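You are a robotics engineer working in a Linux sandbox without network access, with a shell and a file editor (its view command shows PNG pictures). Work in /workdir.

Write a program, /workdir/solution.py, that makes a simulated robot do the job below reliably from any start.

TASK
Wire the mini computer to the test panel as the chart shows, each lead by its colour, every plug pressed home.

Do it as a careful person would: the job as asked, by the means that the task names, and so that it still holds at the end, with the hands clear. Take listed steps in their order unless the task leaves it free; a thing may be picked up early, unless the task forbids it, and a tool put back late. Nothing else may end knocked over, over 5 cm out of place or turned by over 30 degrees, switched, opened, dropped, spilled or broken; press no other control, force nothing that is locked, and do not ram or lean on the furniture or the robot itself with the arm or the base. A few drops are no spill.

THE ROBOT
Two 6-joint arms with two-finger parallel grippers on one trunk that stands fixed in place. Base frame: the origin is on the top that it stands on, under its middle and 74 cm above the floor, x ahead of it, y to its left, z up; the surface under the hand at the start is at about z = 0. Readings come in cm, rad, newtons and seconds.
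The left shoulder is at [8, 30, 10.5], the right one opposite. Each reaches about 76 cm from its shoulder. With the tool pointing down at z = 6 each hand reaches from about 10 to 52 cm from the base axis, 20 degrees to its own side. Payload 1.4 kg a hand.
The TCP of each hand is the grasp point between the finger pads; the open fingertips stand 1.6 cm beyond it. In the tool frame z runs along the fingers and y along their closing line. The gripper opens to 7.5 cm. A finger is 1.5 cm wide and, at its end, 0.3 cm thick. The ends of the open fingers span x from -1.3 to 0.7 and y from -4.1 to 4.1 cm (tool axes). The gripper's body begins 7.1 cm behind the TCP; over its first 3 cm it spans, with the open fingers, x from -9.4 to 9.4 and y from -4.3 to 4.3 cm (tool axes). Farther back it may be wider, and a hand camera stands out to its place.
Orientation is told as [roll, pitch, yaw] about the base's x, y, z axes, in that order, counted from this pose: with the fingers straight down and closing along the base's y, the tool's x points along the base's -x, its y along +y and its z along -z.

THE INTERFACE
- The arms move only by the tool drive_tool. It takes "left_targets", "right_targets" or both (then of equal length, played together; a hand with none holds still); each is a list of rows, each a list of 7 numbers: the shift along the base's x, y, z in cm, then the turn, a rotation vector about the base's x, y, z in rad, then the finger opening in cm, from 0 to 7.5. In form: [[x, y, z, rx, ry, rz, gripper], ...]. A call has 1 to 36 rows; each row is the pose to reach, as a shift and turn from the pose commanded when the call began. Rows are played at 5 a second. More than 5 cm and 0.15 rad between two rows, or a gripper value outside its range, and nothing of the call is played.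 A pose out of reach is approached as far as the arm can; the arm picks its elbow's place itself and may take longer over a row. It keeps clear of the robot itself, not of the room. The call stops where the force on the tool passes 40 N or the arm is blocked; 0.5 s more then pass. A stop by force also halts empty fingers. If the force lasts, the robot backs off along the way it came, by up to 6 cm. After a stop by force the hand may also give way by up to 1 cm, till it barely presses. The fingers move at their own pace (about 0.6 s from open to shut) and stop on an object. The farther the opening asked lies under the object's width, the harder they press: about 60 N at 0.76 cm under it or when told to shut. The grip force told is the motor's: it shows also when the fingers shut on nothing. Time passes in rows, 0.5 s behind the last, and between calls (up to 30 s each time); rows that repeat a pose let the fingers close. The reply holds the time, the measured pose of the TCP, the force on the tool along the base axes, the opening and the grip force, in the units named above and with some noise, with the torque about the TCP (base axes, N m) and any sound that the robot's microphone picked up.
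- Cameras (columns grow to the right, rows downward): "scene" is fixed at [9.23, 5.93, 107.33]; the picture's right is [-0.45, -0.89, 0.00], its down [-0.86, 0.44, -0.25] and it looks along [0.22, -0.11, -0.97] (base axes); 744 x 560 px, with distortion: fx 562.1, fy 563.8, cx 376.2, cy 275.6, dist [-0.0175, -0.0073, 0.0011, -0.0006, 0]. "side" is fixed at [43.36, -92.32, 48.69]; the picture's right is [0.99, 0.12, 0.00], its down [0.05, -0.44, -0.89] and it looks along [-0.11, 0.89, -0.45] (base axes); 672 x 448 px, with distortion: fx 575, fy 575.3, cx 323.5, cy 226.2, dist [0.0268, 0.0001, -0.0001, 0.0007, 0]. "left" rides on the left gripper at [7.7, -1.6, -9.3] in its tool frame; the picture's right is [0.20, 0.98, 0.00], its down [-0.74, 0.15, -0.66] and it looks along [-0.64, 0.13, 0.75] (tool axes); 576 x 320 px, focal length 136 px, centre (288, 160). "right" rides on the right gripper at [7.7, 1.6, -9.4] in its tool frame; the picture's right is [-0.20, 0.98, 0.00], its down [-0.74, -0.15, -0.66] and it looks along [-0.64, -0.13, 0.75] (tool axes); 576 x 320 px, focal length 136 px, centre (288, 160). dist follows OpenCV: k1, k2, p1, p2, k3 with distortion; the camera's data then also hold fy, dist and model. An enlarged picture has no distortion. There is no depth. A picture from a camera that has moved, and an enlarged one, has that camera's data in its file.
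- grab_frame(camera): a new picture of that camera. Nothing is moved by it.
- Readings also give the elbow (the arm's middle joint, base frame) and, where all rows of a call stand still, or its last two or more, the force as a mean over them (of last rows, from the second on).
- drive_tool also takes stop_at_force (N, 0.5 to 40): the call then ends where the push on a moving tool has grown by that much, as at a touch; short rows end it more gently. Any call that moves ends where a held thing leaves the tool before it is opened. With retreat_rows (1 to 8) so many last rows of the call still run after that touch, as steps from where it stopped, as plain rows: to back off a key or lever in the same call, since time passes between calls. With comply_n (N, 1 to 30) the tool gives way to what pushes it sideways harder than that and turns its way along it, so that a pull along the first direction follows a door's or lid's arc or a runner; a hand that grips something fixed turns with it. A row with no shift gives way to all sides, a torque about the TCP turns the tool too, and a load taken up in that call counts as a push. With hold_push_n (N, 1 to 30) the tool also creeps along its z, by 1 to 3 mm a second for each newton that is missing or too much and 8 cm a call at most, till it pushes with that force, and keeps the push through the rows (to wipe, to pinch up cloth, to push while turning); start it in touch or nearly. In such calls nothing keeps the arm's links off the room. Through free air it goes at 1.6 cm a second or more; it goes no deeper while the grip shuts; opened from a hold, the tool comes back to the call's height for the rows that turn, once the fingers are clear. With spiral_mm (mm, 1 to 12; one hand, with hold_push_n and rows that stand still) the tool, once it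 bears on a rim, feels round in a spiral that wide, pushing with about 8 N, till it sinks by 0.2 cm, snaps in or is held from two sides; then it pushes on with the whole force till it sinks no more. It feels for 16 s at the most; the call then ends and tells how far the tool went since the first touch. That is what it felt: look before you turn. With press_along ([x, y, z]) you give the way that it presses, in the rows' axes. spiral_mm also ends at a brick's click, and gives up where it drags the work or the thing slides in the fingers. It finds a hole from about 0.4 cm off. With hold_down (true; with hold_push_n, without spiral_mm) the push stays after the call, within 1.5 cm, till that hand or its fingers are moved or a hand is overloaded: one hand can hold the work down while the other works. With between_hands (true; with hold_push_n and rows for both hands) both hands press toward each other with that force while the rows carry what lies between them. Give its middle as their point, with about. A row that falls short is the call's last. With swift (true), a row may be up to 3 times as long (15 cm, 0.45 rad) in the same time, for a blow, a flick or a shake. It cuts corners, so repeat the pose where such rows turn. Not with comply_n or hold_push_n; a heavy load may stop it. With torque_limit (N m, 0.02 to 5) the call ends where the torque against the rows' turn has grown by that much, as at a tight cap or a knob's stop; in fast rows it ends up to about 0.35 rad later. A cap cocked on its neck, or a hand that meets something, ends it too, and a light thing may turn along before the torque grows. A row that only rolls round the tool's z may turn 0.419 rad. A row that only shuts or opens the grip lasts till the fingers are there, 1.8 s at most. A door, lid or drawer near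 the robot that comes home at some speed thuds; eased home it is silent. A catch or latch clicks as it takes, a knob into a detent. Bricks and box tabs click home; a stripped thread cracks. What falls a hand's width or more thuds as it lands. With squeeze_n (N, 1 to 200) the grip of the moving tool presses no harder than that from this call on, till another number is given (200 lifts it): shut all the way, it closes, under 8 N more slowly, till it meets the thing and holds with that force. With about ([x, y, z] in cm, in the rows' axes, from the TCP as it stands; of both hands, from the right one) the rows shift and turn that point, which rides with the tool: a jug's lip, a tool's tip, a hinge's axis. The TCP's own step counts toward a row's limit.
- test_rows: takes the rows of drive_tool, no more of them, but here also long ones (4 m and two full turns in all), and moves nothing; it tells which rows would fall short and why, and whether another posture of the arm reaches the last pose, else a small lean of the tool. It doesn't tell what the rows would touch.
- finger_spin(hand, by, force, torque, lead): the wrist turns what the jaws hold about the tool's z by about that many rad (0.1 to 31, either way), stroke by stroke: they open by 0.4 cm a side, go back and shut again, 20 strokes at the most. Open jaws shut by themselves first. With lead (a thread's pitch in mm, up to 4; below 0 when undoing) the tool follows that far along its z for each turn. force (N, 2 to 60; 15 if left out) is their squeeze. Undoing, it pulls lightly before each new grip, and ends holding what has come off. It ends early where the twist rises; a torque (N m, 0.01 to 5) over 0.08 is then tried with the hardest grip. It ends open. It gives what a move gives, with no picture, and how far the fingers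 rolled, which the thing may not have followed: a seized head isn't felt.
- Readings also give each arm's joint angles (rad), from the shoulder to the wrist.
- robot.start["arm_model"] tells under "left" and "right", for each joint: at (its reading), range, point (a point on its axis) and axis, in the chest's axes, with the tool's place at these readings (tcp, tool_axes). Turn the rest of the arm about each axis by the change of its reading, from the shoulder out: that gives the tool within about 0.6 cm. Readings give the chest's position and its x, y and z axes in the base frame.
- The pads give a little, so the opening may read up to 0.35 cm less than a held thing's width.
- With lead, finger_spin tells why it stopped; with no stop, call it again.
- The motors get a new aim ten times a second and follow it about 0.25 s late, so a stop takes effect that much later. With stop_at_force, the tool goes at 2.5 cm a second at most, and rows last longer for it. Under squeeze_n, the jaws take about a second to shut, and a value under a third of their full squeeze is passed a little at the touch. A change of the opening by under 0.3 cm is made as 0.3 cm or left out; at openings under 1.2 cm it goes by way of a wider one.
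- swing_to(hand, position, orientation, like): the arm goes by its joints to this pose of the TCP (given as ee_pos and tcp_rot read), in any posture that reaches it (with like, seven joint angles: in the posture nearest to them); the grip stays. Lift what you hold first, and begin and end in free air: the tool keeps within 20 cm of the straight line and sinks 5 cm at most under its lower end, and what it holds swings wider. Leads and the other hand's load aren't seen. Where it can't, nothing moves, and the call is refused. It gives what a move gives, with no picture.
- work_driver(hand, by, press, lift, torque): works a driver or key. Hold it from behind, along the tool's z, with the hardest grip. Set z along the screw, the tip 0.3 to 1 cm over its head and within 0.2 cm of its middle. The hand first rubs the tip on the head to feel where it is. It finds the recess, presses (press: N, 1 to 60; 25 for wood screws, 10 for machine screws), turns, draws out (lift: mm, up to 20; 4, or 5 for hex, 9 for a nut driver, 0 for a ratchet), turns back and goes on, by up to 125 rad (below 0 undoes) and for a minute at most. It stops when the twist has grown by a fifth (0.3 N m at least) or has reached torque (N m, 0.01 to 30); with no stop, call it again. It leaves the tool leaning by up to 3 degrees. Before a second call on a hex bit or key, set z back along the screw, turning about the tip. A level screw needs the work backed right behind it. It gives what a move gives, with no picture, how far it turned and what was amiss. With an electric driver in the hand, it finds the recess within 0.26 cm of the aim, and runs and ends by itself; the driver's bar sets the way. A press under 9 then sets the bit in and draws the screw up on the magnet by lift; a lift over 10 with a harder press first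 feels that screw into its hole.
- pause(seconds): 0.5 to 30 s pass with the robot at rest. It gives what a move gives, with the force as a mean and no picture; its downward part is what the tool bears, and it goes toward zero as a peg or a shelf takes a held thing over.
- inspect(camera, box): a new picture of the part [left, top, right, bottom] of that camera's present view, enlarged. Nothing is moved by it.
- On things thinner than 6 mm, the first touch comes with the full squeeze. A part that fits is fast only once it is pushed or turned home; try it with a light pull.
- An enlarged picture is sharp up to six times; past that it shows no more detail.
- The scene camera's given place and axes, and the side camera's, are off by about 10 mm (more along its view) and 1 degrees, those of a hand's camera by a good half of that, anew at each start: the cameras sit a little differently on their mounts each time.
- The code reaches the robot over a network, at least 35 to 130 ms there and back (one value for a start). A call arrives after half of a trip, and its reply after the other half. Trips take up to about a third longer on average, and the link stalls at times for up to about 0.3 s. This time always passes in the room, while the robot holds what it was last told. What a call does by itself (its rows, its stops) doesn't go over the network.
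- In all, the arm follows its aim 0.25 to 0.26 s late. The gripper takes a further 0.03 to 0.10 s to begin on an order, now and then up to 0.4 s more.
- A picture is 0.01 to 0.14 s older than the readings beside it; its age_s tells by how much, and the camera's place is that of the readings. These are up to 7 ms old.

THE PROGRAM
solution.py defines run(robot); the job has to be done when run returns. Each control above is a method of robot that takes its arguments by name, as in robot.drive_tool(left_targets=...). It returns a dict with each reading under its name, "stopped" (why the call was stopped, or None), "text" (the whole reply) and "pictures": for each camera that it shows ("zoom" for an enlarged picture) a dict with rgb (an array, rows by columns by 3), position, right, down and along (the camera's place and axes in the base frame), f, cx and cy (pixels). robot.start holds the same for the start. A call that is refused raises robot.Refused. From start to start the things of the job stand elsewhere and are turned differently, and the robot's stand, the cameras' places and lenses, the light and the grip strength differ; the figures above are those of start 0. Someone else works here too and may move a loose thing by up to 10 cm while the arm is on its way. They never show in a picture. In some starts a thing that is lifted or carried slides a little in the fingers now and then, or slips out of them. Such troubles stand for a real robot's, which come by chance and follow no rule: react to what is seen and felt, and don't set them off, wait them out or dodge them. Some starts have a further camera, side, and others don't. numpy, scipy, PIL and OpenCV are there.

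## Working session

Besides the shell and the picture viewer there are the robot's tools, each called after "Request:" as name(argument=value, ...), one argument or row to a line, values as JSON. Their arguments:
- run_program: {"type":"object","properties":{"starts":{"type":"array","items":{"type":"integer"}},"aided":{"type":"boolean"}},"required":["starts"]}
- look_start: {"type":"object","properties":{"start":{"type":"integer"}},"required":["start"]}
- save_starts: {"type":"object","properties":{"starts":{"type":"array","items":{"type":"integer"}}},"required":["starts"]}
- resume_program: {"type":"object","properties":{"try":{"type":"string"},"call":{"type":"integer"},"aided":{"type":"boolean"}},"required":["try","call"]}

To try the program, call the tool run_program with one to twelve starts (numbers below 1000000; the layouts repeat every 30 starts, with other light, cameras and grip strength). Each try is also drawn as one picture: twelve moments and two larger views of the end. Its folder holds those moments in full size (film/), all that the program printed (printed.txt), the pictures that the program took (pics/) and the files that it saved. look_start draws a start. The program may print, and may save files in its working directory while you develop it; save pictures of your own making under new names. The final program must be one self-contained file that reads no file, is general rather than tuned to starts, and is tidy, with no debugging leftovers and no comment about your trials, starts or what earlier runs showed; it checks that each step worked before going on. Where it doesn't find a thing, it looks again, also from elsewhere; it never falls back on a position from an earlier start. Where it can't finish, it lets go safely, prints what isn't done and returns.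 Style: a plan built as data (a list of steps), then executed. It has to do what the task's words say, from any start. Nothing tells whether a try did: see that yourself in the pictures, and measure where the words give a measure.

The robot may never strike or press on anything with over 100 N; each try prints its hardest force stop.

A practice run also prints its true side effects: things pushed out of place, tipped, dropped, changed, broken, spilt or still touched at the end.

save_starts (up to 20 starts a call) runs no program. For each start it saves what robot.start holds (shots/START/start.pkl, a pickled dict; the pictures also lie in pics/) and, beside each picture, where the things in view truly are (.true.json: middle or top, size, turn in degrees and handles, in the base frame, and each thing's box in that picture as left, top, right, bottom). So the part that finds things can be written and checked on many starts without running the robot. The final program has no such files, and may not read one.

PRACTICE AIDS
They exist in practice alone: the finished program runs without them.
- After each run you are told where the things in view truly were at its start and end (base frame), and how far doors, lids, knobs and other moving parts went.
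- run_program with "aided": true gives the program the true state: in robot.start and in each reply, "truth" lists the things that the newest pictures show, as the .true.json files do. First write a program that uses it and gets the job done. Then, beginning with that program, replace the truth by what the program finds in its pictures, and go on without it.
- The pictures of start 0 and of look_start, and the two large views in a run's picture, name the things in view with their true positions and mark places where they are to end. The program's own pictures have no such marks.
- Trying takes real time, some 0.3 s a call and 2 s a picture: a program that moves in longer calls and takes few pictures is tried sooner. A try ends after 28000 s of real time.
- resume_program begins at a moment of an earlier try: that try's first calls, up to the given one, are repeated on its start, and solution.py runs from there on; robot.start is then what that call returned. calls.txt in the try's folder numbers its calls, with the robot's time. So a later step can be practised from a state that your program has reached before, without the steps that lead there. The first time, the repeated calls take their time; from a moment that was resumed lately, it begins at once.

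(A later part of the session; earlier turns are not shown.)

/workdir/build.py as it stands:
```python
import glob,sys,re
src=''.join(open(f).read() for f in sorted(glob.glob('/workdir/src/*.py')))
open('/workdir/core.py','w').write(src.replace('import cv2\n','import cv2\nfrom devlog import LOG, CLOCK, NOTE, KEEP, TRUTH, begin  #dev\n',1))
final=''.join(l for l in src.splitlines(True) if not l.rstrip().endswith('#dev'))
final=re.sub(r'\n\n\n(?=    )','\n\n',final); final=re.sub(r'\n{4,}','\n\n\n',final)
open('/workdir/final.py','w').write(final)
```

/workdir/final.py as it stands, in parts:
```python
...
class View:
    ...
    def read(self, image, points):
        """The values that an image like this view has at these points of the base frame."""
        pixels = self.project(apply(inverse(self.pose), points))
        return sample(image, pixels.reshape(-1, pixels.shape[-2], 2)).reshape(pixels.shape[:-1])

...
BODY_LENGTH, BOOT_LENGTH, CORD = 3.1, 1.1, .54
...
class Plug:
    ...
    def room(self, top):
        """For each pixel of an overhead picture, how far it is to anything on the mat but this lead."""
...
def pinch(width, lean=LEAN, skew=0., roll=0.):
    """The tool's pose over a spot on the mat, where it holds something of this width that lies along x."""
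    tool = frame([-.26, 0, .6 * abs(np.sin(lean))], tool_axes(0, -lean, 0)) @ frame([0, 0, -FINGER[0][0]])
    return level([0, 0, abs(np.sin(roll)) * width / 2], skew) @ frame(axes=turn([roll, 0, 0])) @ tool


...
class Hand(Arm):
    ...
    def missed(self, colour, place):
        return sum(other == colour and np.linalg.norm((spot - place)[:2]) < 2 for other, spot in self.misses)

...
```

```bash
cd /workdir; cat src/e_arm.py; cat src/g_job.py
```

```text
# ---------------------------------------------------------------- the arms

JOINTS = [0, 1, 3, 4, 5, 6]
STIFFNESS = np.array([80, 80, 80, 10.5, 10.5, 10.5])       # N m / rad
FRICTION = np.array([9, 20, -20, 16, 14, 13]) * 1e-3      # how far a joint may stick; the signs set the dither's shape
WRIST_ROOM = 15.                                          # nearer to the shoulder's axis, the wrist meets the arm
SHAKE = np.linspace(3, 1.2, 10) * (-1) ** np.arange(10)


class Setback(Exception):
    """A step that didn't work out."""


class Chain:
    """An arm's kinematics."""

    def __init__(self, start, name):
        model, chest = start['arm_model'][name], np.array(start['chest position'])
        self.home = np.array(model['at'])[JOINTS]
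        self.low, self.high = np.array(model['range'])[JOINTS].T
        self.points = np.array(model['point'])[JOINTS] + chest
        self.axes = unit(np.array(model['axis'])[JOINTS])
        self.crosses = [np.cross(np.eye(3), axis) for axis in self.axes]
        self.tool = frame(model['tcp'] + chest, squared_up(model['tool_axes']))

    def forward(self, joints):
        """The tool's pose and its Jacobian."""
        link, points, axes = np.eye(4), [], []
        for point, axis, cross, angle in zip(self.points, self.axes, self.crosses, joints - self.home):
            points.append(apply(link, point))
            axes.append(link[:3, :3] @ axis)
            spin = np.eye(3) + np.sin(angle) * cross + (1 - np.cos(angle)) * cross @ cross
            link = link @ frame(point - spin @ point, spin)
        pose = link @ self.tool
        return pose, np.vstack([np.cross(axes, pose[:3, 3] - points).T, np.transpose(axes)])

    def backward(self, goal, joints, slack=0.):
        """The joint angles nearest to the goal, within their ranges widened by slack, and what is missed."""
        weights = np.array([1, 1, 1, 20, 20, 20.])
        for _ in range(25):
            pose, jacobian = self.forward(joints)
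            error = difference(goal, pose) * weights
            jacobian = jacobian * weights[:, None]
            step = np.linalg.solve(jacobian.T @ jacobian + .05 * np.eye(6), jacobian.T @ error)
            before = joints
            joints = np.clip(joints + step * .4 / max(.4, np.abs(step).max()), self.low - slack, self.high + slack)
            if np.abs(joints - before).max() < 1e-4:
                break
        return joints, np.linalg.norm(error)

    def posture(self, goal):
        """The joint angles for this pose with the elbow up, and what is missed."""
        wrist = apply(goal, [0, 0, -16.5]) - self.points[0]
        return self.backward(goal, np.array([np.arctan2(wrist[1], wrist[0]) * self.axes[0, 2], .44, 1.33, 1.2, 1.56, 0]))

    def reaches(self, goal, margin):
        if np.linalg.norm((apply(goal, [0, 0, -12]) - self.points[0])[:2]) < WRIST_ROOM + 15 * margin:
            return False
        joints, missed = self.posture(goal)
        return missed < .05 and np.minimum(joints - self.low, self.high - joints).min() > margin

    def rows(self, start, waypoints, step=4.8):
        """Joint angles that lead from start through the waypoints, in steps that are short enough for a row."""
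        path = [start]
        for end in np.clip(waypoints, self.low + .01, self.high - .01):
            for count in itertools.count(1):
                piece = np.linspace(path[-1], end, count + 1)
                poses = [self.forward(joints)[0] for joints in piece]
                moves = np.reshape([difference(b, a) for a, b in zip(poses, poses[1:])], (-1, 2, 3))
                if (np.linalg.norm(moves, axis=2) < [step, .04 + .0225 * step]).all():
                    break
            path += list(piece[1:])
        return path[1:]


class Arm:
    """One arm with its gripper and camera."""

    def __init__(self, robot, name):
        self.robot, self.name, self.side = robot, name, 1 if name == 'left' else -1
        self.chain = Chain(robot.start, name)
        self.take(robot.start)
        self.aim = self.pose            # the pose last commanded
        self.adrift = False             # a call ended early, so the aim is known only roughly
        self.trim = np.zeros(6)         # what the joints sag by
        self.opening, self.mat, self.heard, self.trouble = 7.5, None, '', None
        picture = robot.start['pictures'][name]
        self.in_camera = self.as_read = inverse(camera_pose(picture)) @ self.pose
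        self.focal, self.size = picture['f'], np.array(np.shape(picture['rgb'])[1::-1])

    def take(self, reply):
        self.reply = reply
        self.pose = frame(reply[self.name + '_ee_pos'], tool_axes(*reply[self.name + '_tcp_rot']))
        self.joints = self.chain.backward(self.pose, np.array(reply[self.name + '_joint angles'])[JOINTS], .2)[0]
        self.gap = reply[self.name + '_finger_gap']

    def aimed_joints(self):
        return self.chain.backward(self.aim, self.joints, 1.)[0]

    def targets(self, path):
        rows = [[*map(float, difference(self.chain.forward(joints)[0], self.aim)), float(self.opening)] for joints in path]
        return {self.name + '_targets': rows}

    def play(self, waypoints, step=4.8):
        """Goes through a list of joint angles, a row or more to each; tells whether it got to the end."""
        path = self.chain.rows(self.aimed_joints(), waypoints, step)
        for first in range(0, len(path), 36):
            piece = path[first:first + 36]
            self.take(self.robot.drive_tool(**self.targets(piece)))
            self.aim = self.chain.forward(piece[-1])[0]
            self.heard += str(self.reply.get('heard') or '')
            self.trouble = self.reply['stopped'] or ('out of reach' in self.reply['text'] and 'the pose is out of reach')
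            LOG('  play', self.name, len(piece), 't', self.reply['t'], 'at', self.pose[:3, 3], 'err', difference(self.pose, self.aim) * [1, 1, 1, 57, 57, 57], 'F', self.reply[self.name + '_force'], 'gap', self.gap, self.reply.get('heard') or '', 'wall', CLOCK())  #dev
            if self.trouble:
                LOG('STOP', self.trouble if self.reply['stopped'] else self.reply['text'][:200].replace('\n', ' | '))  #dev
                self.aim, self.adrift = self.pose, 'now the measured one' not in str(self.trouble)
                return False
        return True

    def go(self, *goals, step=3.5):
        """Goes through the poses, to within a centimetre or so."""
        if not self.play([self.chain.posture(goal)[0] for goal in goals + goals[-1:]], step):
            raise Setback(self.trouble)
        if self.adrift and self.aim[2, 3] > 6.5:
            self.take(self.robot.swing_to(hand=self.name, position=self.aim[:3, 3].tolist(),
                                          orientation=tool_angles(self.aim[:3, :3]).tolist(),
                                          like=np.insert(self.aimed_joints(), 2, 0).tolist()))
            LOG('RESYNC', self.reply['t'], difference(self.pose, self.aim), self.reply['stopped'])  #dev
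            self.adrift = bool(self.reply['stopped'])
        self.expect(goals[-1])

    def expect(self, goal):
        if np.linalg.norm(difference(goal, self.pose)[:3]) > 2.4:
            raise Setback('something holds the hand up')

    def ease(self, goal, learn=.7):
        """Goes to a pose close by, shakes the joints out of their friction there and learns how far the arm sags."""
        end = self.chain.posture(goal)[0] + self.trim
        if self.play(self.chain.rows(self.aimed_joints(), [end], 1.)[:-1] + [end + FRICTION * size for size in SHAKE] + [end]):
            self.expect(goal)
            self.trim = np.clip(self.trim + learn * (end - self.trim - self.joints), -.02, .02)
        elif self.trouble != self.reply['stopped'] or self.gap < .1:
            raise Setback(self.trouble)

    def press(self, force, point, rows, shake=0.):
        """Builds up a force on a line through this point without moving the tool, then lets it off."""
        start, jacobian = self.joints + self.trim, self.chain.forward(self.joints)[1]
        bend = jacobian.T @ np.r_[force, np.cross(point - self.pose[:3, 3], force)] / 100 / STIFFNESS
        ramp = [start + bend * min(1, (k + 1) / (rows - 3)) + FRICTION * shake * (-1) ** k for k in range(rows)]
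        self.play([start, *ramp, start])
        self.play([self.joints + self.trim])

    def grip(self, opening):
        self.opening = opening
        self.play([self.aimed_joints()] * 4)

    def admits(self, *goals):
        """Whether the arm goes through these poses, and can shake at the last, without meeting the robot itself."""
        path = [self.chain.posture(goal)[0] for goal in goals]
        path = self.chain.rows(self.aimed_joints(), path)[::-4][:30][::-1] + [path[-1] + FRICTION * size for size in (3.5, -3.5)]
        path = np.clip(path, self.chain.low + .01, self.chain.high - .01)
        text = self.robot.test_rows(**self.targets(path))['text']
        if 'fall short' in text: LOG('  test', text[:140].replace('\n', ' | '))  #dev
        return 'fall short' not in text

    def look(self, target, zoom, hidden=None):
        """A picture round this point of the base frame; what the gripper, or the given parts, cover is marked."""
        point, half = apply(self.in_camera @ inverse(self.pose), target), self.size / 2 / zoom
        middle = np.clip(self.focal * point[:2] / max(point[2], .1) + self.size / 2, half, self.size - half)
        reply = self.robot.inspect(camera=self.name, box=[int(round(edge)) for edge in (*(middle - half), *(middle + half))])
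        picture = reply['pictures']['zoom']
        self.pose = camera_pose(picture) @ self.as_read
        view = View(picture['rgb'], picture['f'], [picture['cx'] - .5, picture['cy'] - .5],
                    self.pose @ inverse(self.in_camera), self.mat)
        view.hide([apply(self.in_camera, points) for points in (finger_parts(self.gap) + [PALM] if hidden is None else hidden)], 3)
        KEEP(self, view)  #dev
        return view


# ---------------------------------------------------------------- the job

# The wiring chart: for each lead, its socket on the computer and on the panel.
CHART = {'black': ('POWER', 'SUPPLY'), 'green': ('VIDEO', 'SCREEN'), 'red': ('USB A', 'DISK'),
         'white': ('USB B', 'KEYS'), 'yellow': ('LAN', 'TEST NET')}
# The way that a cord takes from its socket: backwards, and towards the middle of the bench.
CORD_RUN = np.array([[-5, 0], [-8, 0], [-11, .7], [-13.5, 2], [-15.5, 4], [-17, 7], [-17.5, 10], [-17.5, 13]])

# A step of the plan. Its action may give further steps, which are taken next; without a vital one the job ends.
Step = collections.namedtuple('Step', 'hand words action arguments tries vital', defaults=[(), 2, False])


def wiring_order(hand, colours):
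    """The colours in the order in which the plugs and cords are least in each other's way."""
    costs = {}
    for first, later in itertools.permutations(colours, 2):
        socket = hand.face.socket(hand.sockets[first])
        cost = .1 * (hand.side * (socket - hand.face.socket(hand.sockets[later]))[1, 3] > 0)
        cost += next((colour == later for colour in reversed(hand.laid) if colour in (first, later)), False)
        if later in hand.lying:
            pose = hand.lying[later][0]
            place = apply(inverse(hand.device @ socket) @ pose, MIDDLE)[:2]
            cost += np.clip(2 - np.linalg.norm(CORD_RUN * [1, -hand.side] - place, axis=1).min() / 2.5, 0, 1)
            cost += 3 * (not hand.clears(pose @ underside(PLUGS[later]) @ pinch(PLUGS[later].width), 3., [first]))
        if first in hand.lying:
            pose, top = hand.lying[first]
            beside = np.array([[x, y, 0] for x in (-2.8, -1.5) for y in np.arange(-1.6, 1.7, .2)])
            cost += 1.5 * (top.read(PLUGS[later].likeness(top), apply(pose, beside)).max() > .7)
            cost += 3 * PLUGS[later].lies_over(PLUGS[first], top, pose)
        else:
            cost += 2
        costs[first, later] = cost
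    return min(itertools.permutations(colours), key=lambda order: sum(costs[pair] for pair in itertools.combinations(order, 2)))


def make_room(hand, plug):
    """Moves a plug away that lies too close to the device to be taken once others are plugged in above it."""
    for _ in range(3):
        if hand.clears(frame([.7, 0, 0]) @ hand.locate(plug)[0] @ underside(plug) @ pinch(plug.width), 3.):
            return
        hand.shift(plug)


def connect(hand, plug):
    """Takes a plug, after laying it within reach if need be, and presses it home."""
    for _ in range(7):
        if plug.colour in hand.seated:
            return
        if hand.pick(plug):
            return hand.insert(plug)
        if hand.fresh:
            hand.shift(plug)
        else:
            hand.locate(plug, anew=True)
    raise Setback('the plug does not come within reach')


def plan_room(hand):
    hand.survey(list(hand.sockets), 2)
    return [Step(hand, f'make room at the {colour} plug', make_room, [PLUGS[colour]])
            for colour in sorted(hand.lying, key=lambda colour: hand.lying[colour][0][0, 3])]


def plan_wiring(hand):
    loose = [colour for colour in hand.sockets if colour not in hand.seated]
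    if loose and not hand.fresh:
        hand.survey(loose, 2)
    return [Step(hand, f'plug the {colour} lead into {hand.sockets[colour]}', connect, [PLUGS[colour]], tries=4)
            for colour in wiring_order(hand, loose)]


def plan_repairs(hand, rounds):
    hand.check_plugs()
    if not rounds or not hand.undone():
        return []
    return [*(Step(hand, f'press the {colour} plug home', Hand.reseat, [PLUGS[colour]], tries=1) for colour in hand.proud),
            Step(hand, 'plug in the leads that are left', plan_wiring),
            Step(hand, 'check the plugs again', plan_repairs, [rounds - 1])]


def plan_job(left, right):
    plan = []
    for hand in (left, right):
        plan += [Step(hand, 'measure the fingers', Hand.calibrate, vital=True),
                 Step(hand, 'find the sockets', Hand.find_device, vital=True),
                 Step(hand, 'stand clear', Hand.park, vital=True)]
    for hand, other in ((left, right), (right, left)):
        plan += [Step(hand, 'find the way that the device faces', Hand.square_up, [other]),
                 Step(hand, 'find the plugs', plan_room),
                 Step(hand, 'plug in the leads', plan_wiring),
                 Step(hand, 'check the plugs', plan_repairs, [3]),
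                 Step(hand, 'stand clear', Hand.park, vital=True)]
    return plan + [Step(left, 'check the plugs once more', plan_repairs, [2]), Step(left, 'stand clear', Hand.park)]


def execute(robot, plan):
    plan = list(plan)
    while plan:
        step = plan.pop(0)
        for _ in range(step.tries):
            try:
                LOG('STEP', step.hand.name, step.words, step.hand.reply['t'], 'wall', CLOCK())  #dev
                further = step.action(step.hand, *step.arguments)
                plan[:0] = further if isinstance(further, list) else []
                break
            except (Setback, robot.Refused) as setback:
                print(f'The {step.hand.name} hand was to {step.words}, but: {setback}')
                LOG('SETBACK', setback)  #dev
                step.hand.recover()
        else:
            if step.vital:
                return


def run(robot):
    begin()  #dev
    hands = [Hand(robot, name, face, {colour: sockets[end] for colour, sockets in CHART.items()})
             for end, (name, face) in enumerate([('left', COMPUTER), ('right', PANEL)])]
    execute(robot, plan_job(*hands))
    undone = [f'the {colour} lead is not home in {hand.sockets[colour]}' for hand in hands for colour in hand.undone()]
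    print('Not done: ' + '; '.join(undone) if undone else 'All ten plugs are home.')
```

```bash
cd /workdir; sed -n 1,380p src/f_hand.py
```

```text
# ---------------------------------------------------------------- one hand's skills

LEAN = .46              # the fingers lean forward by this much, so that they clear the case when the plug is home
PINCH_BACK = 1.75       # a plug is pinched this far behind the front of its body
GRIP_SLACK = 1.3        # the fingers open this much wider than what they are to take
SOCKET_HEIGHT = 4.55
WALL, PARTS = 33, -18   # how far it is from the computer's middle to the wall, and from the panel's to the spare parts
# Where a held plug is measured, with the mat behind it: its tip's depth in the socket, and how far it points down.
STANDS = [(-10.5, .36), (-9.5, .44), (-8.5, .5), (-7.5, .56)]
# Where the hand looks for plugs: x, the shift outwards, z and pitch.
LOOKOUTS = [(33, 0, 13, 0), (20, 0, 12, .15), (27, -10, 13, .1), (28, 7, 13, .1), (36, -7, 13, 0), (36, 6, 13, 0),
            (20, -15, 12, .15), (30, -20, 13, 0)]
# Where the tip is aimed, to the left and above the socket's middle, at one try after another.
AIMS = [(0, 0), (0, 0), (0, .2), (0, -.2), (.2, 0), (-.2, 0)]


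def raised(pose, height):
    return frame([0, 0, height]) @ pose


def above(tool, height):
    """The pose drawn back upwards, in the plane between the fingers."""
    across = tool[:3, 1]
    return frame(height * unit(np.array([0, 0, 1]) - across * across[2])) @ tool


def underside(plug):
    """The spot under a plug where it is pinched, in the plug's frame."""
    return frame([-PINCH_BACK, 0, -plug.height / 2])


def pinch(width, lean=LEAN, skew=0., roll=0.):
    """The tool's pose over a spot on the mat, where it holds something of this width that lies along x."""
    tool = frame([-.26, 0, .6 * abs(np.sin(lean))], tool_axes(0, -lean, 0)) @ frame([0, 0, -FINGER[0][0]])
    return level([0, 0, abs(np.sin(roll)) * width / 2], skew) @ frame(axes=turn([roll, 0, 0])) @ tool


def opening_for(width, grasp):
    return width + GRIP_SLACK + abs(grasp[0, 1])


def gripper_points(opening):
    """Points on the outside of the fingers, their rail and the camera, in tool axes."""
    sections = np.array([[[x, side * (opening / 2 + outer), z] for x in np.linspace(front, back, 3) for side in (-1, 1)]
                         for z, front, back, _, outer in FINGER])
    fingers = np.linspace(sections[:-1], sections[1:], 4).reshape(-1, 3)
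    body = [[x, y, z] for x, z, half in ((1, -7, 4.4), (-9.4, -6.5, 4.4), (9.4, -8, 3.5)) for y in (-half, 0, half)]
    return np.r_[fingers, body]


class Hand(Arm):
    """An arm, the device on its side and what it knows of the plugs there."""

    def __init__(self, robot, name, face, sockets):
        super().__init__(robot, name)
        self.face, self.sockets = face, sockets
        self.square = 0.            # the way that the device faces
        self.device = None          # the face's pose, set level and square
        self.face_pose = None       # the face's pose as the readings last had it
        self.seated = set()         # the colours that are plugged in
        self.proud = {}             # by colour: how far a plug that is in its socket sticks out
        self.laid = []              # the colours in the order in which their leads were laid down
        self.lying = {}             # by colour: a loose plug's pose and the overhead picture that showed it
        self.maps = []              # the overhead pictures of the last survey
        self.fresh = False          # that survey covered the mat, and nothing was touched since
        self.misses = []            # colour and place of each grasp that failed
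        self.aims = {colour: itertools.cycle(AIMS) for colour in sockets}
        self.load = None            # the plug whose lead is in the fingers, and the tool's pose over it as it lay
        self.held = None            # the pose, in tool axes, of a plug that is held for plugging in

    def undone(self):
        return [colour for colour in self.sockets if colour not in self.seated or colour in self.proud]

    # -- moving about

    def clears(self, tool, opening, seated=None):
        """Whether the gripper at this pose stays off the device, the plugs in it and what stands beyond its outer end."""
        points = gripper_points(opening)
        x, y, z = apply(inverse(self.device) @ tool, points).T
        hits = (x > -.4) & (np.abs(y) < self.face.half_width + 1.3) & (z < FACE_TOP + .6)
        if self.side > 0:
            hits |= y > WALL
        else:
            hits |= (y < PARTS) & (points[:, 2] < -5) & (z + SOCKET_HEIGHT < np.clip(x + 24, 0, 7))
        for colour in self.seated if seated is None else seated:
            hits |= (x > -5.7) & (np.abs(y - self.face.places[self.sockets[colour]]) < 2) & (z < 1.2)
        return not hits.any()

    def suits(self, tool, opening, margin):
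        return self.clears(tool, opening) and self.chain.reaches(tool, margin) and self.chain.reaches(above(tool, 5), 0)

    def rise(self):
        if self.aim[2, 3] < 9:
            self.go(above(self.aim, 10.5 - self.aim[2, 3]))

    def withdraw(self, height=6):
        """Takes what is held up off the mat and back from the device."""
        lifted = above(self.aim, height) if self.aim[2, 3] < 3.5 else self.aim
        self.go(lifted, frame([min(0, self.device[0, 3] - 7.5 - lifted[0, 3]), 0, 0]) @ lifted, step=2.5)

    def park(self):
        self.rise()
        self.go(frame([26, self.side * 32, 13], tool_axes(0, 0, 0)))

    # -- looking

    def calibrate(self):
        """Measures the mat's colour and where the fingers are in the hand's camera."""
        for yaw in (1.3, 1., 1.5):
            self.go(frame([30, self.side * 30, 13], tool_axes(0, 0, 0)),
                    frame([24, self.side * 22, 11], tool_axes(0, .29, -self.side * yaw)))
            shots = []
            for opening, zoom in ((7.5, 2.7), (2., 6.)):
                self.grip(opening)
                view = self.look(apply(self.pose, [0, 0, -.3]), zoom, [])
                self.mat = view.mat = self.mat if shots else mat_colour(view)
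                shots.append((view, self.gap))
            in_camera, share = fit_fingers(shots, self.as_read)
            LOG('fingers', share, self.mat)  #dev
            if share > .5:
                self.in_camera = in_camera
                return
        raise Setback('the fingers are not to be made out')

    def find_device(self):
        """Finds the row of sockets by its labels; gives the view that showed it."""
        self.rise()
        self.opening = 7.5
        for x, shift in ((33, 0), (30, -8), (30, 6), (26, 0)):
            y = self.face.side_of_bench + self.side * shift
            self.go(frame([x, y, 18], tool_axes(0, -.45, 0)))
            guess = frame([x + 8, y, SOCKET_HEIGHT])
            view = self.look(guess[:3, 3], 2.)
            pose, count = self.face.fit(view, self.face.search(view, inverse(view.pose) @ guess)[1])
            if count > .7 * len(self.face.letters):
                self.face_pose = view.pose @ pose
                upright = turn([0, 0, self.square]) @ self.face_pose[:3, :3].T
                place = self.pose[:3, 3] + upright @ (self.face_pose - self.pose)[:3, 3]
                self.device = level([*place[:2], SOCKET_HEIGHT], self.square)
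                LOG('face', count, untwist(self.face_pose), untwist(self.device))  #dev
                return view
        raise Setback('the sockets are not to be seen')

    def square_up(self, other):
        """The two devices stand in one line, which tells the way that they face better than an arm's readings do."""
        x, y = self.side * (self.device - other.device)[:2, 3]
        self.square = np.arctan2(-x, y)
        self.device = level(self.device[:3, 3], self.square)

    def check_plugs(self):
        """Looks whether the plugs that went in are still there, straight and home."""
        view = self.find_device()
        self.proud = {}
        for colour in sorted(self.seated):
            home = inverse(view.pose) @ self.face_pose @ self.face.socket(self.sockets[colour])
            pose, share = max((PLUGS[colour].fit(view, home @ frame([x, 0, 0]), [.3, .1, .03, .01, .01, .06], (4, 3, 2))
                               for x in (0, -.35, -.7)), key=lambda fit: fit[1])
            PLUGS[colour].note(view, pose, share)  #dev
            depth, *_, yaw = untwist(inverse(home) @ pose)
            LOG('check', colour, share, depth, 57 * yaw)  #dev
            if share < .3:
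                self.seated.remove(colour)
            elif max(-depth / .16, abs(yaw) / .07) > 1 + 2.5 * (1 - share):
                self.proud[colour] = -depth

    def missed(self, colour, place):
        return sum(other == colour and np.linalg.norm((spot - place)[:2]) < 2 for other, spot in self.misses)

    def survey(self, wanted, least):
        """Looks for the loose plugs from one lookout after another, at least so many, till the wanted ones are found."""
        self.rise()
        self.opening, self.maps = 7.5, []
        self.lying = {colour: found for colour, found in self.lying.items() if colour not in wanted}
        sure = {colour: .36 if colour in wanted else .55 for colour in self.sockets if colour not in self.seated}
        middle = (self.device[1, 3] + self.side * 36) / 2
        for x, shift, z, pitch in LOOKOUTS:
            self.go(frame([min(x, self.device[0, 3] - 4.5), middle + self.side * shift, z], tool_axes(0, pitch, 0)))
            view = self.look(apply(self.pose, [4, 0, 1.6]), 1.6)
            top = view.overhead([6, middle - 28], [50, middle + 28], .5, .1)
            self.maps.append(top)
            marks = []  #dev
            for colour in sure:
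                for score, pose in PLUGS[colour].search(view, top):
                    ahead, across, _ = apply(inverse(self.device) @ pose, MIDDLE)
                    score *= .85 ** self.missed(colour, apply(pose, MIDDLE))
                    score *= 1 if len(PLUGS[colour].trace(top, pose)) > 2 else .8
                    if score > sure[colour] and (ahead < .8 or abs(across) > self.face.half_width):
                        sure[colour], self.lying[colour] = score, (pose, top)
                        marks += list(PLUGS[colour].outline(view, inverse(view.pose) @ pose, 2)[2])  #dev
            NOTE('survey', view, marks)  #dev
            if len(self.maps) >= least and all(sure[colour] > .55 for colour in wanted):
                break
        self.fresh = len(self.maps) > 1
        LOG('survey', len(self.maps), *['%s %.2f (%.1f %.1f) %d' % (c, sure[c], *apply(self.lying[c][0], MIDDLE)[:2], np.degrees(heading(self.lying[c][0]))) for c in sure if c in self.lying])  #dev

    def locate(self, plug, anew=False):
        """A loose plug's pose and the overhead picture that showed it."""
        if plug.colour not in self.lying or (anew and not self.fresh):
            self.survey([plug.colour], 2 if anew else 1)
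        if plug.colour not in self.lying:
            raise Setback('the plug is not to be seen')
        return self.lying[plug.colour]

    def sight_plug(self, plug, spot, zoom):
        pose, sure = plug.refind(self.look(spot[:3, 3], zoom), spot @ inverse(underside(plug)))
        LOG('lying', sure, apply(pose, MIDDLE), Rotation.from_matrix(pose[:3, :3]).as_euler('xyz', True))  #dev
        if sure < .34:
            raise Setback('the plug is not where it was')
        return pose @ underside(plug)

    def sight_cord(self, plug, spot, zoom):
        spot, sure = plug.refind_cord(self.look(spot[:3, 3], zoom), spot)
        LOG('cord', sure, spot[:3, 3], np.degrees(heading(spot)))  #dev
        if sure < .45:
            raise Setback('the cord is not where it was')
        return spot

    # -- taking hold and letting go

    def choose(self, spot, width, grasps, margin=.1):
        """The first of these grasps at a spot that the hand can take, or None."""
        for grasp in grasps:
            tool = spot @ grasp
            if self.suits(tool, opening_for(width, grasp), margin) and self.admits(above(tool, 9), raised(tool, -.3)):
                return grasp
        return None

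    def set_down(self, plug, spot, grasp, sight):
        """Takes a last look from close above and sets the open fingers on the mat; gives the true spot."""
        for _ in range(3):
            self.ease(above(spot @ grasp, 1.9))
            if np.linalg.norm(difference(above(spot @ grasp, 1.9), self.pose)[:3]) < .45:
                break
        spot = sight(plug, spot, 5.)
        self.ease(raised(spot @ grasp, -.25), learn=0)
        return spot

    def seize(self, plug, spot, width, grasp, others):
        """Closes the fingers on a plug or its cord, by this grasp or a similar one of the others; gives the true spot."""
        sight = self.sight_cord if width == CORD else self.sight_plug
        lay = self.lying.pop(plug.colour)[0]
        self.misses.append((plug.colour, spot[:3, 3]))
        self.fresh, self.opening = False, opening_for(width, grasp)
        self.go(above(spot @ grasp, 9), above(spot @ grasp, 4.5))
        spot = sight(plug, spot, 3.)
        grasp = self.choose(spot, width, [other for other in others if np.linalg.norm(difference(other, grasp)[3:]) < .65], .07)
        if grasp is None:
            raise Setback('the lead is out of reach there')
        LOG('grasp', tool_angles(grasp[:3, :3]))  #dev
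        self.opening = opening_for(width, grasp)
        spot = self.set_down(plug, spot, grasp, sight)
        high = (self.pose - spot @ grasp)[2, 3]
        if plug.glossy and width != CORD and high > .3:
            LOG('HIGH', high)  #dev
            spot = self.set_down(plug, raised(spot, high), grasp, sight)
        for again in (False, True):
            if again:
                self.ease(raised(spot @ grasp, -.7), learn=0)
            self.grip(0.)
            LOG('grip', self.gap - width, (inverse(spot @ grasp) @ self.pose)[:3, 3])  #dev
            if (.09 if width == CORD else width - .25) < self.gap < width + .14 + width * abs(grasp[2, 1]) / 2:
                lay = lay if width == CORD else spot @ inverse(underside(plug))
                self.load = plug, inverse(level([*lay[:2, 3], plug.height / 2], heading(lay))) @ self.pose
                self.misses.pop()
                return spot
            empty = self.gap < .09
            self.let_go(width)
            if not empty:
                break
        raise Setback('the fingers did not close on the lead alone')

    def let_go(self, width=0.):
        self.load = None
        self.grip(min(max(self.gap, width) + GRIP_SLACK, 7.5))

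    def choose_bed(self):
        """Where the tool has to go for its plug to lie free and in easy reach."""
        plug, hold = self.load
        beds = [level([self.device[0, 3] - back, self.side * y, plug.height / 2], self.side * yaw)
                for back in np.arange(8, 19, 1.5) for y in np.arange(14, 39, 2.) for yaw in (.6, .85, 1.1, 1.35, 1.6)]
        points = np.array([apply(bed, np.arange(-5, 1.1, 1.)[:, None] * [1, 0, 0]) for bed in beds])
        room = np.min([top.read(plug.room(top), points) for top in self.maps], (0, 2))
        moves = np.array([difference(bed @ hold, self.pose) for bed in beds])
        costs = (.08 * np.linalg.norm(moves[:, :2], axis=1) + .3 * np.clip(self.side * moves[:, 1], 0, None)
                 + .15 * np.abs(moves[:, 5]) * np.linalg.norm(hold[:2, 3]) - np.minimum(room, 3.5))
        slack = frame([0, -self.side * max(0, np.linalg.norm(hold[:2, 3]) - 7) / 2, 0])
        for i in np.argsort(costs):
            tool = slack @ beds[i] @ hold
            if (self.suits(beds[i] @ underside(plug) @ pinch(plug.width), plug.width + 3, .25) and self.suits(tool, 3., .07)
                    and self.admits(raised(tool, 6), tool)):
                LOG('bed', apply(beds[i], MIDDLE), np.degrees(heading(beds[i])), room[i])  #dev
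                return tool
        LOG('bed none')  #dev
        return frame([self.device[0, 3] - 10, self.aim[1, 3], hold[2, 3] + plug.height / 2], self.aim[:3, :3])

    def lay_down(self):
        """Lays the plug that hangs in the fingers on a free part of the mat."""
        height = min(5 + .4 * np.linalg.norm(self.load[1][:2, 3]), 10)
        self.withdraw(height)
        tool = self.choose_bed()
        self.go(raised(tool, height), raised(tool, .6), step=2.5)
        LOG('laid', self.gap)  #dev
        self.laid.append(self.load[0].colour)
        self.let_go()

    def recover(self):
        """After a setback: lays down what is held, or else lets go of it, and lifts the hand clear."""
        self.trim = np.zeros(6)
        if self.load and self.gap > .05:
            with contextlib.suppress(Setback, self.robot.Refused):
                self.lay_down()
        with contextlib.suppress(Setback, self.robot.Refused):
            if self.opening == 0:
                self.let_go()
            self.rise()

    # -- making a plug easy to take

    def shift(self, plug):
        """Lifts a plug by its body or else by its cord, however the hand gets at it, and lays it where it is easy to take."""
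        pose, top = self.locate(plug, anew=True)
        spots = [pose @ underside(plug)] + plug.trace(top, pose)[1:]
        NOTE('trace', top, top.project(apply(inverse(top.pose), np.array([s[:3, 3] for s in spots]))))  #dev
        room = top.read(plug.room(top), np.array([spot[:3, 3] for spot in spots]))
        ways = sorted((1.5 * abs(lean) + 4 * abs(skew) + 6 * abs(roll), lean, skew + flip, roll) for flip in (0, np.pi)
                      for lean in (0, .23, -.23, .46, -.46) for skew in (0, .3, -.3) for roll in (0, .18, -.18, .32, -.32))
        options = []
        for i, spot in enumerate(spots):
            width = CORD if i else plug.width
            cost = (i > 0) + .25 * i + 7 * max(0, width / 2 + 1.3 - room[i]) + 5 * self.missed(plug.colour, spot[:3, 3])
            allowed = [way for way in ways if i == 0 or way[3] == 0]
            grasps = [pinch(width, *way[1:]) for way in allowed]
            options += [(cost + way[0], i, width, grasp, grasps) for way, grasp in zip(allowed, grasps)]
        for _, i, width, grasp, others in sorted(options, key=lambda option: option[0]):
            if self.choose(spots[i], width, [grasp]) is not None:
                LOG('SHIFT', plug.colour, i, room[i])  #dev
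                self.seize(plug, spots[i], width, grasp, others)
                return self.lay_down()
        del self.lying[plug.colour]
        raise Setback('the lead is out of reach')

    def pick(self, plug):
        """Takes a plug by the grasp that it is plugged in with, if it lies so that the hand can; tells whether it did."""
        spot = self.locate(plug)[0] @ underside(plug)
        grasps = [pinch(plug.width, LEAN, skew) for skew in (0, .15, -.15, .3, -.3, .45, -.45)]
        self.rise()
        grasp = None if self.missed(plug.colour, spot[:3, 3]) else self.choose(spot, plug.width, grasps)
        if grasp is None:
            return False
        spot = self.seize(plug, spot, plug.width, grasp, grasps)
        ahead = unit(self.pose[:3, :3].T @ spot[:3, 0] * [1, 0, 1])
        place = (inverse(self.pose) @ spot)[:3, 3] * [1, 0, 1]
        self.held = frame(place, np.c_[ahead, [0, 1, 0], np.cross(ahead, [0, 1, 0])]) @ inverse(underside(plug))
        return True

    # -- plugging in

    def measure_held(self, plug):
        """Measures how the plug sits between the fingers; it may have slid."""
        fingers = finger_parts(self.gap)
        near = fingers[3:] if inverse(self.in_camera)[1, 3] < 0 else fingers[:3]
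        view = self.look(apply(self.pose @ self.held, MIDDLE), 6., fingers if plug.glossy else near)
        slides = [(0, 0, 0)] + [(x, z, pitch) for x in (0, -.5, .5) for z in (0, -.4, .3) for pitch in (0, -.25, .25)][1:]
        best, agreed = self.in_camera @ self.held, .25
        for x, z, pitch in slides:
            guess = self.in_camera @ self.held @ frame(MIDDLE) @ twist([x, 0, z, 0, pitch, 0]) @ frame(-MIDDLE)
            pose, share = plug.fit(view, guess, [.1, .01, .04, .01, .015, .01], (12, 8, 5, 3, 2, 2))
            if share - .1 * any((x, z, pitch)) > agreed:
                best, agreed = pose, share - .1 * any((x, z, pitch))
            if agreed > .5:
                break
        plug.note(view, best, agreed)  #dev
        LOG('held', agreed, untwist(inverse(self.held) @ inverse(self.in_camera) @ best) * [1, 1, 1, 57, 57, 57])  #dev
        self.held = inverse(self.in_camera) @ best
        return agreed

    def held_well(self):
        """Whether the plug is held near enough to level and with the fingers behind its front."""
```

```bash
cd /workdir; sed -n '381,$p' src/f_hand.py
```

```text
        tool = inverse(self.held)
        return abs(tool_angles(tool[:3, :3])[1] + LEAN) < .25 and apply(tool, [FINGER[1][1], 0, FINGER[1][0]])[0] < -.05

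    def sight_socket(self, plug):
        view = self.look(apply(self.mouth(plug), [0, 0, .8]), 2.6)
        view.hide([apply(self.in_camera @ self.held, points) for points in plug.parts], 2)
        guess = inverse(view.pose) @ self.face_pose
        pose, count = self.face.refit(view, guess)
        if count < 5:
            pose, count = self.face.fit(view, self.face.search(view, guess)[1])
        if count < 5:
            raise Setback('the labels are not to be seen')
        self.face_pose = view.pose @ pose
        LOG('sight', count)  #dev

    def mouth(self, plug):
        return self.face_pose @ self.face.socket(self.sockets[plug.colour])

    def tip(self, plug):
        """Where the held plug's tip is in the socket's frame."""
        tip = untwist(inverse(self.mouth(plug)) @ self.pose @ self.held @ frame([plug.tip_length, 0, 0]))
        LOG('tip', tip * [1, 1, 1, 57, 57, 57])  #dev
        return tip[:3]

    def at_socket(self, plug, depth, aim=(0, 0), dip=0.):
        """The tool's pose that puts the tip so deep into the socket, off its middle by aim and pointing down by dip."""
        return self.mouth(plug) @ twist([depth - plug.tip_length, *aim, 0, dip, 0]) @ inverse(self.held)

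    def line_up(self, plug, aim, feel):
        """Sets the tip into the socket's mouth; tells whether it stands there straight.

        The camera tells directions better than distances, so the tip is taken to be where it meets the face.
        """
        self.go(self.at_socket(plug, -2.5))
        self.sight_socket(plug)
        for leeway in (.17, .2, .25, .3):
            self.ease(self.at_socket(plug, -.8, aim))
            self.sight_socket(plug)
            for _ in range(3):
                if np.abs(self.tip(plug)[1:] - aim).max() < .12:
                    break
                self.ease(self.at_socket(plug, -.8, aim))
            self.ease(self.at_socket(plug, .45 if feel else .1, aim), learn=0)
            depth, *aside = self.tip(plug)
            if depth < -.2 or (feel and depth > .22):
                sight = apply(self.held, [plug.tip_length, 0, 0]) - inverse(self.in_camera)[:3, 3]
                self.held = frame(-depth * sight / (sight @ self.held[:3, 0])) @ self.held
                LOG('felt', depth)  #dev
            elif min(np.abs(np.subtract(aside, aim)).max(), np.abs(aside).max()) < leeway:
                return True
            feel = False
        return False

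    def press_home(self, plug):
        """Pushes till the plug snaps in; tells whether it is home."""
        mouth, self.heard = self.mouth(plug), ''
        for newtons, rows, shake in ((6, 8, 1), (28, 12, 0), (34, 12, .5)):
            self.press(newtons * mouth[:3, 0], mouth[:3, 3], rows, shake)
            depth = self.tip(plug)[0]
            if 'snap' in self.heard and newtons > 6:
                return True
            if newtons > 6 and depth < .25:
                return False
        agreed = self.measure_held(plug)
        self.sight_socket(plug)
        depth, *aside = self.tip(plug)
        return agreed > .55 and depth > plug.tip_length - .15 and np.abs(aside).max() < .3

    def leave_socket(self):
        self.let_go()
        self.go(frame([-1, 0, 3]) @ self.aim, frame([-2, 0, 6]) @ self.aim)

    def insert(self, plug):
        for again, aim in enumerate(itertools.islice(self.aims[plug.colour], 2)):
            self.withdraw()
            stands = [self.at_socket(plug, depth, (0, 1.8), dip) for depth, dip in STANDS]
            self.go(next((stand for stand in stands if self.chain.reaches(stand, .02)), stands[-1]))
            self.measure_held(plug)
            if not self.held_well():
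                raise Setback('the plug sits askew in the fingers')
            if self.line_up(plug, aim, again or plug.glossy) and self.press_home(plug):
                self.seated.add(plug.colour)
                LOG('DONE', plug.colour, self.heard)  #dev
                return self.leave_socket()
        raise Setback('the plug does not go in')

    def reseat(self, plug):
        """Takes hold of a plug that sticks out of its socket and presses it home."""
        self.rise()
        self.held, self.opening = inverse(underside(plug) @ pinch(plug.width)), plug.width + GRIP_SLACK
        depth = plug.tip_length - self.proud[plug.colour]
        self.go(above(self.at_socket(plug, depth), 7), above(self.at_socket(plug, depth), 5))
        for height, learn in ((2.5, .7), (2.5, .7), (0, 0)):
            self.sight_socket(plug)
            self.ease(above(self.at_socket(plug, depth), height), learn)
        self.grip(0.)
        home = abs(self.gap - plug.width) < .3 and self.press_home(plug)
        LOG('RESEAT', plug.colour, home, self.heard)  #dev
        self.leave_socket()
        if not home:
            raise Setback('the plug did not snap in')
```

```bash
cd /workdir; python3 - <<'E'
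p='src/f_hand.py'; s=open(p).read()
old=s[s.index("        ways = sorted((1.5 * abs(lean)"):s.index("        for _, i, width, grasp, others in sorted")]
new='''        options = []
        for i, spot in enumerate(spots):
            width = CORD if i else plug.width
            cost = (i > 0) + .25 * i + 7 * max(0, width / 2 + 1.3 - room[i]) + 5 * self.missed(plug.colour, spot[:3, 3])
            ways = sorted((1.5 * abs(lean) + 4 * abs(skew) + (40 if i else 6) * abs(roll), lean, skew + flip, roll)
                          for flip in (0, np.pi) for lean in (0, .23, -.23, .46, -.46) for skew in (0, .3, -.3)
                          for roll in (0, .18, -.18, .32, -.32))
            grasps = [pinch(width, *way[1:]) for way in ways]
            options += [(cost + way[0], i, width, grasp, grasps) for way, grasp in zip(ways, grasps)]
'''
s=s.replace(old,new); open(p,'w').write(s)
E
python3 build.py; python3 -c "import core"; python3 -m pyflakes final.py 2>&1 | head; cp -r src src_v4
```

```text
python3.13: No module named pyflakes
```

Request:
run_program(
  starts=[34,48,50],
)

```text
start 34: the program ran to its end; ended at 746 s after 452 calls; force stops 0; side effects: none; picture: runs/023_start34/film.png
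truly, at the start (base frame, cm): black test lead middle [17.8, -0.1, 0.3]; black lead plug middle [22.4, 31.9, 0.6], turned -9.0 degrees; black lead plug middle [11.9, -32.0, 0.6], turned 166.0 degrees; green test lead middle [30.3, 5.5, 0.3]; green lead plug middle [33.8, 37.2, 0.6], turned -3.0 degrees; green lead plug middle [26.7, -25.9, 0.6], turned 178.0 degrees; red test lead middle [13.4, -6.6, 0.2]; red lead plug middle [12.8, 25.8, 0.5], turned 1.0 degrees; red lead plug middle [14.3, -39.0, 0.5], turned -178.0 degrees; white test lead middle [30.2, -6.4, 0.2]; white lead plug middle [30.0, 25.4, 0.5], turned -10.0 degrees; white lead plug middle [29.7, -38.4, 0.5], turned -179.0 degrees; yellow test lead middle [18.2, -0.1, 0.3]; yellow lead plug middle [16.9, 31.7, 0.6], turned -5.0 degrees; yellow lead plug middle [19.4, -32.0, 0.6], turned -179.0 degrees; new mainboard middle [34.5, -56.5, 4.2], turned -90.0 degrees
truly, at the end (base frame, cm): black test lead middle [21.2, 5.9, 1.6]; black lead plug middle [33.9, 28.0, 4.5], turned -89.0 degrees; black lead plug middle [33.9, -15.0, 4.5], turned -90.0 degrees; green test lead middle [21.7, 3.3, 1.5]; green lead plug middle [33.9, 24.0, 4.5], turned -90.0 degrees; green lead plug middle [33.9, -19.0, 4.5], turned -90.0 degrees; red test lead middle [22.1, -3.4, 2.2]; red lead plug middle [34.0, 19.9, 4.6], turned -89.0 degrees; red lead plug middle [34.0, -27.0, 4.5], turned -90.0 degrees; white test lead middle [20.5, -5.0, 1.5]; white lead plug middle [34.0, 16.0, 4.6], turned -90.0 degrees; white lead plug middle [34.0, -23.0, 4.6], turned -90.0 degrees; yellow test lead middle [21.2, -9.4, 1.7]; yellow lead plug middle [34.0, 12.0, 4.5], turned -89.0 degrees; yellow lead plug middle [34.1, -31.0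, 4.6], turned -90.0 degrees; thumb nut middle [20.2, -47.3, 1.6], turned 180.0 degrees
All ten plugs are home.

start 48: the program ran to its end; ended at 748 s after 458 calls; force stops 1, the hardest at 40 N; side effects: none; picture: runs/023_start48/film.png
truly, at the start (base frame, cm): black test lead middle [25.9, 8.8, 0.3]; black lead plug middle [25.4, 41.1, 0.6], turned 1.0 degrees; black lead plug middle [26.6, -23.6, 0.6], turned -179.0 degrees; green test lead middle [39.4, 7.3, 0.3]; green lead plug middle [40.3, 39.7, 0.6], turned -2.0 degrees; green lead plug middle [38.6, -25.0, 0.6], turned 178.0 degrees; red test lead middle [14.5, -1.9, 0.2]; red lead plug middle [13.1, 30.5, 0.5], turned 2.0 degrees; red lead plug middle [15.9, -34.3, 0.5], turned -178.0 degrees; white test lead middle [30.1, -5.8, 0.2]; white lead plug middle [29.5, 26.6, 0.5], turned 1.0 degrees; white lead plug middle [30.9, -38.3, 0.5], turned -179.0 degrees; yellow test lead middle [22.3, -1.6, 0.3]; yellow lead plug middle [22.6, 30.9, 0.6], turned -1.0 degrees; yellow lead plug middle [22.0, -34.1, 0.6], turned 179.0 degrees; new mainboard middle [39.5, -56.5, 4.2], turned -90.0 degrees
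truly, at the end (base frame, cm): black test lead middle [26.5, 6.0, 1.5]; black lead plug middle [38.9, 28.0, 4.5], turned -90.0 degrees; black lead plug middle [38.9, -15.0, 4.5], turned -90.0 degrees; green test lead middle [26.2, 3.1, 1.9]; green lead plug middle [38.9, 24.0, 4.5], turned -89.0 degrees; green lead plug middle [38.9, -19.0, 4.5], turned -90.0 degrees; red test lead middle [27.7, -1.9, 2.5]; red lead plug middle [39.0, 19.9, 4.6], turned -89.0 degrees; red lead plug middle [39.0, -27.0, 4.6], turned -91.0 degrees; white test lead middle [26.3, -2.8, 1.6]; white lead plug middle [39.0, 16.1, 4.6], turned -90.0 degrees; white lead plug middle [39.0, -23.1, 4.6], turned -89.0 degrees; yellow test lead middle [26.5, -7.9, 1.6]; yellow lead plug middle [39.0, 12.0, 4.5], turned -90.0 degrees; yellow lead plug middle [39.1, -31.0, 4.6], turned -90.0 degrees; thumb nut middle [25.2, -47.3, 1.6], turned 180.0 degrees
The right hand was to make room at the green plug, but: the plug is not where it was
The right hand was to plug the green lead into SCREEN, but: the fingers did not close on the lead alone
The right hand was to plug the red lead into DISK, but: stopped in row 4 (right hand): the held thing left the tool; the commanded pose is now the measured one
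The right hand was to plug the red lead into DISK, but: something holds the hand up
All ten plugs are home.

start 50: the program ran to its end; ended at 820 s after 495 calls; force stops 0; side effects: none; picture: runs/023_start50/film.png
truly, at the start (base frame, cm): black test lead middle [20.1, -8.6, 0.3]; black lead plug middle [14.1, 23.2, 0.6], turned 11.0 degrees; black lead plug middle [26.1, -40.4, 0.6], turned -169.0 degrees; green test lead middle [34.1, -10.4, 0.3]; green lead plug middle [33.5, 22.0, 0.6], turned 1.0 degrees; green lead plug middle [34.9, -42.7, 0.6], turned -178.0 degrees; red test lead middle [13.5, -18.2, 0.2]; red lead plug middle [11.2, 14.2, 0.5], turned 4.0 degrees; red lead plug middle [15.8, -50.6, 0.5], turned -176.0 degrees; white test lead middle [38.8, -18.1, 0.2]; white lead plug middle [39.2, 14.3, 0.5], turned -1.0 degrees; white lead plug middle [38.5, -50.6, 0.5], turned 179.0 degrees; yellow test lead middle [36.2, -1.7, 0.3]; yellow lead plug middle [34.9, 30.7, 0.6], turned 3.0 degrees; yellow lead plug middle [36.2, -34.2, 0.6], turned 177.0 degrees; wiring chart middle [62.1, -13.9, 17.9], turned -90.0 degrees
truly, at the end (base frame, cm): black test lead middle [26.5, -5.0, 1.8]; black lead plug middle [38.9, 18.0, 4.5], turned -89.0 degrees; black lead plug middle [38.9, -25.0, 4.6], turned -90.0 degrees; green test lead middle [27.7, -10.3, 1.5]; green lead plug middle [38.9, 14.0, 4.5], turned -90.0 degrees; green lead plug middle [38.9, -29.0, 4.5], turned -89.0 degrees; red test lead middle [27.0, -12.9, 2.3]; red lead plug middle [39.0, 9.9, 4.6], turned -89.0 degrees; red lead plug middle [39.0, -37.0, 4.5], turned -90.0 degrees; white test lead middle [25.5, -14.2, 1.7]; white lead plug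 middle [39.0, 6.0, 4.6], turned -89.0 degrees; white lead plug middle [39.0, -32.9, 4.6], turned -91.0 degrees; yellow test lead middle [27.2, -17.3, 1.6]; yellow lead plug middle [39.1, 2.0, 4.6], turned -90.0 degrees; yellow lead plug middle [39.1, -41.0, 4.6], turned -90.0 degrees; thumb nut middle [25.2, -57.3, 1.6], turned 180.0 degrees
The left hand was to make room at the white plug, but: the fingers did not close on the lead alone
The left hand was to make room at the white plug, but: the fingers did not close on the lead alone
The left hand was to plug the red lead into USB A, but: the cord is not where it was
The left hand was to plug the red lead into USB A, but: the cord is not where it was
The right hand was to plug the black lead into SUPPLY, but: the plug sits askew in the fingers
All ten plugs are home.
```

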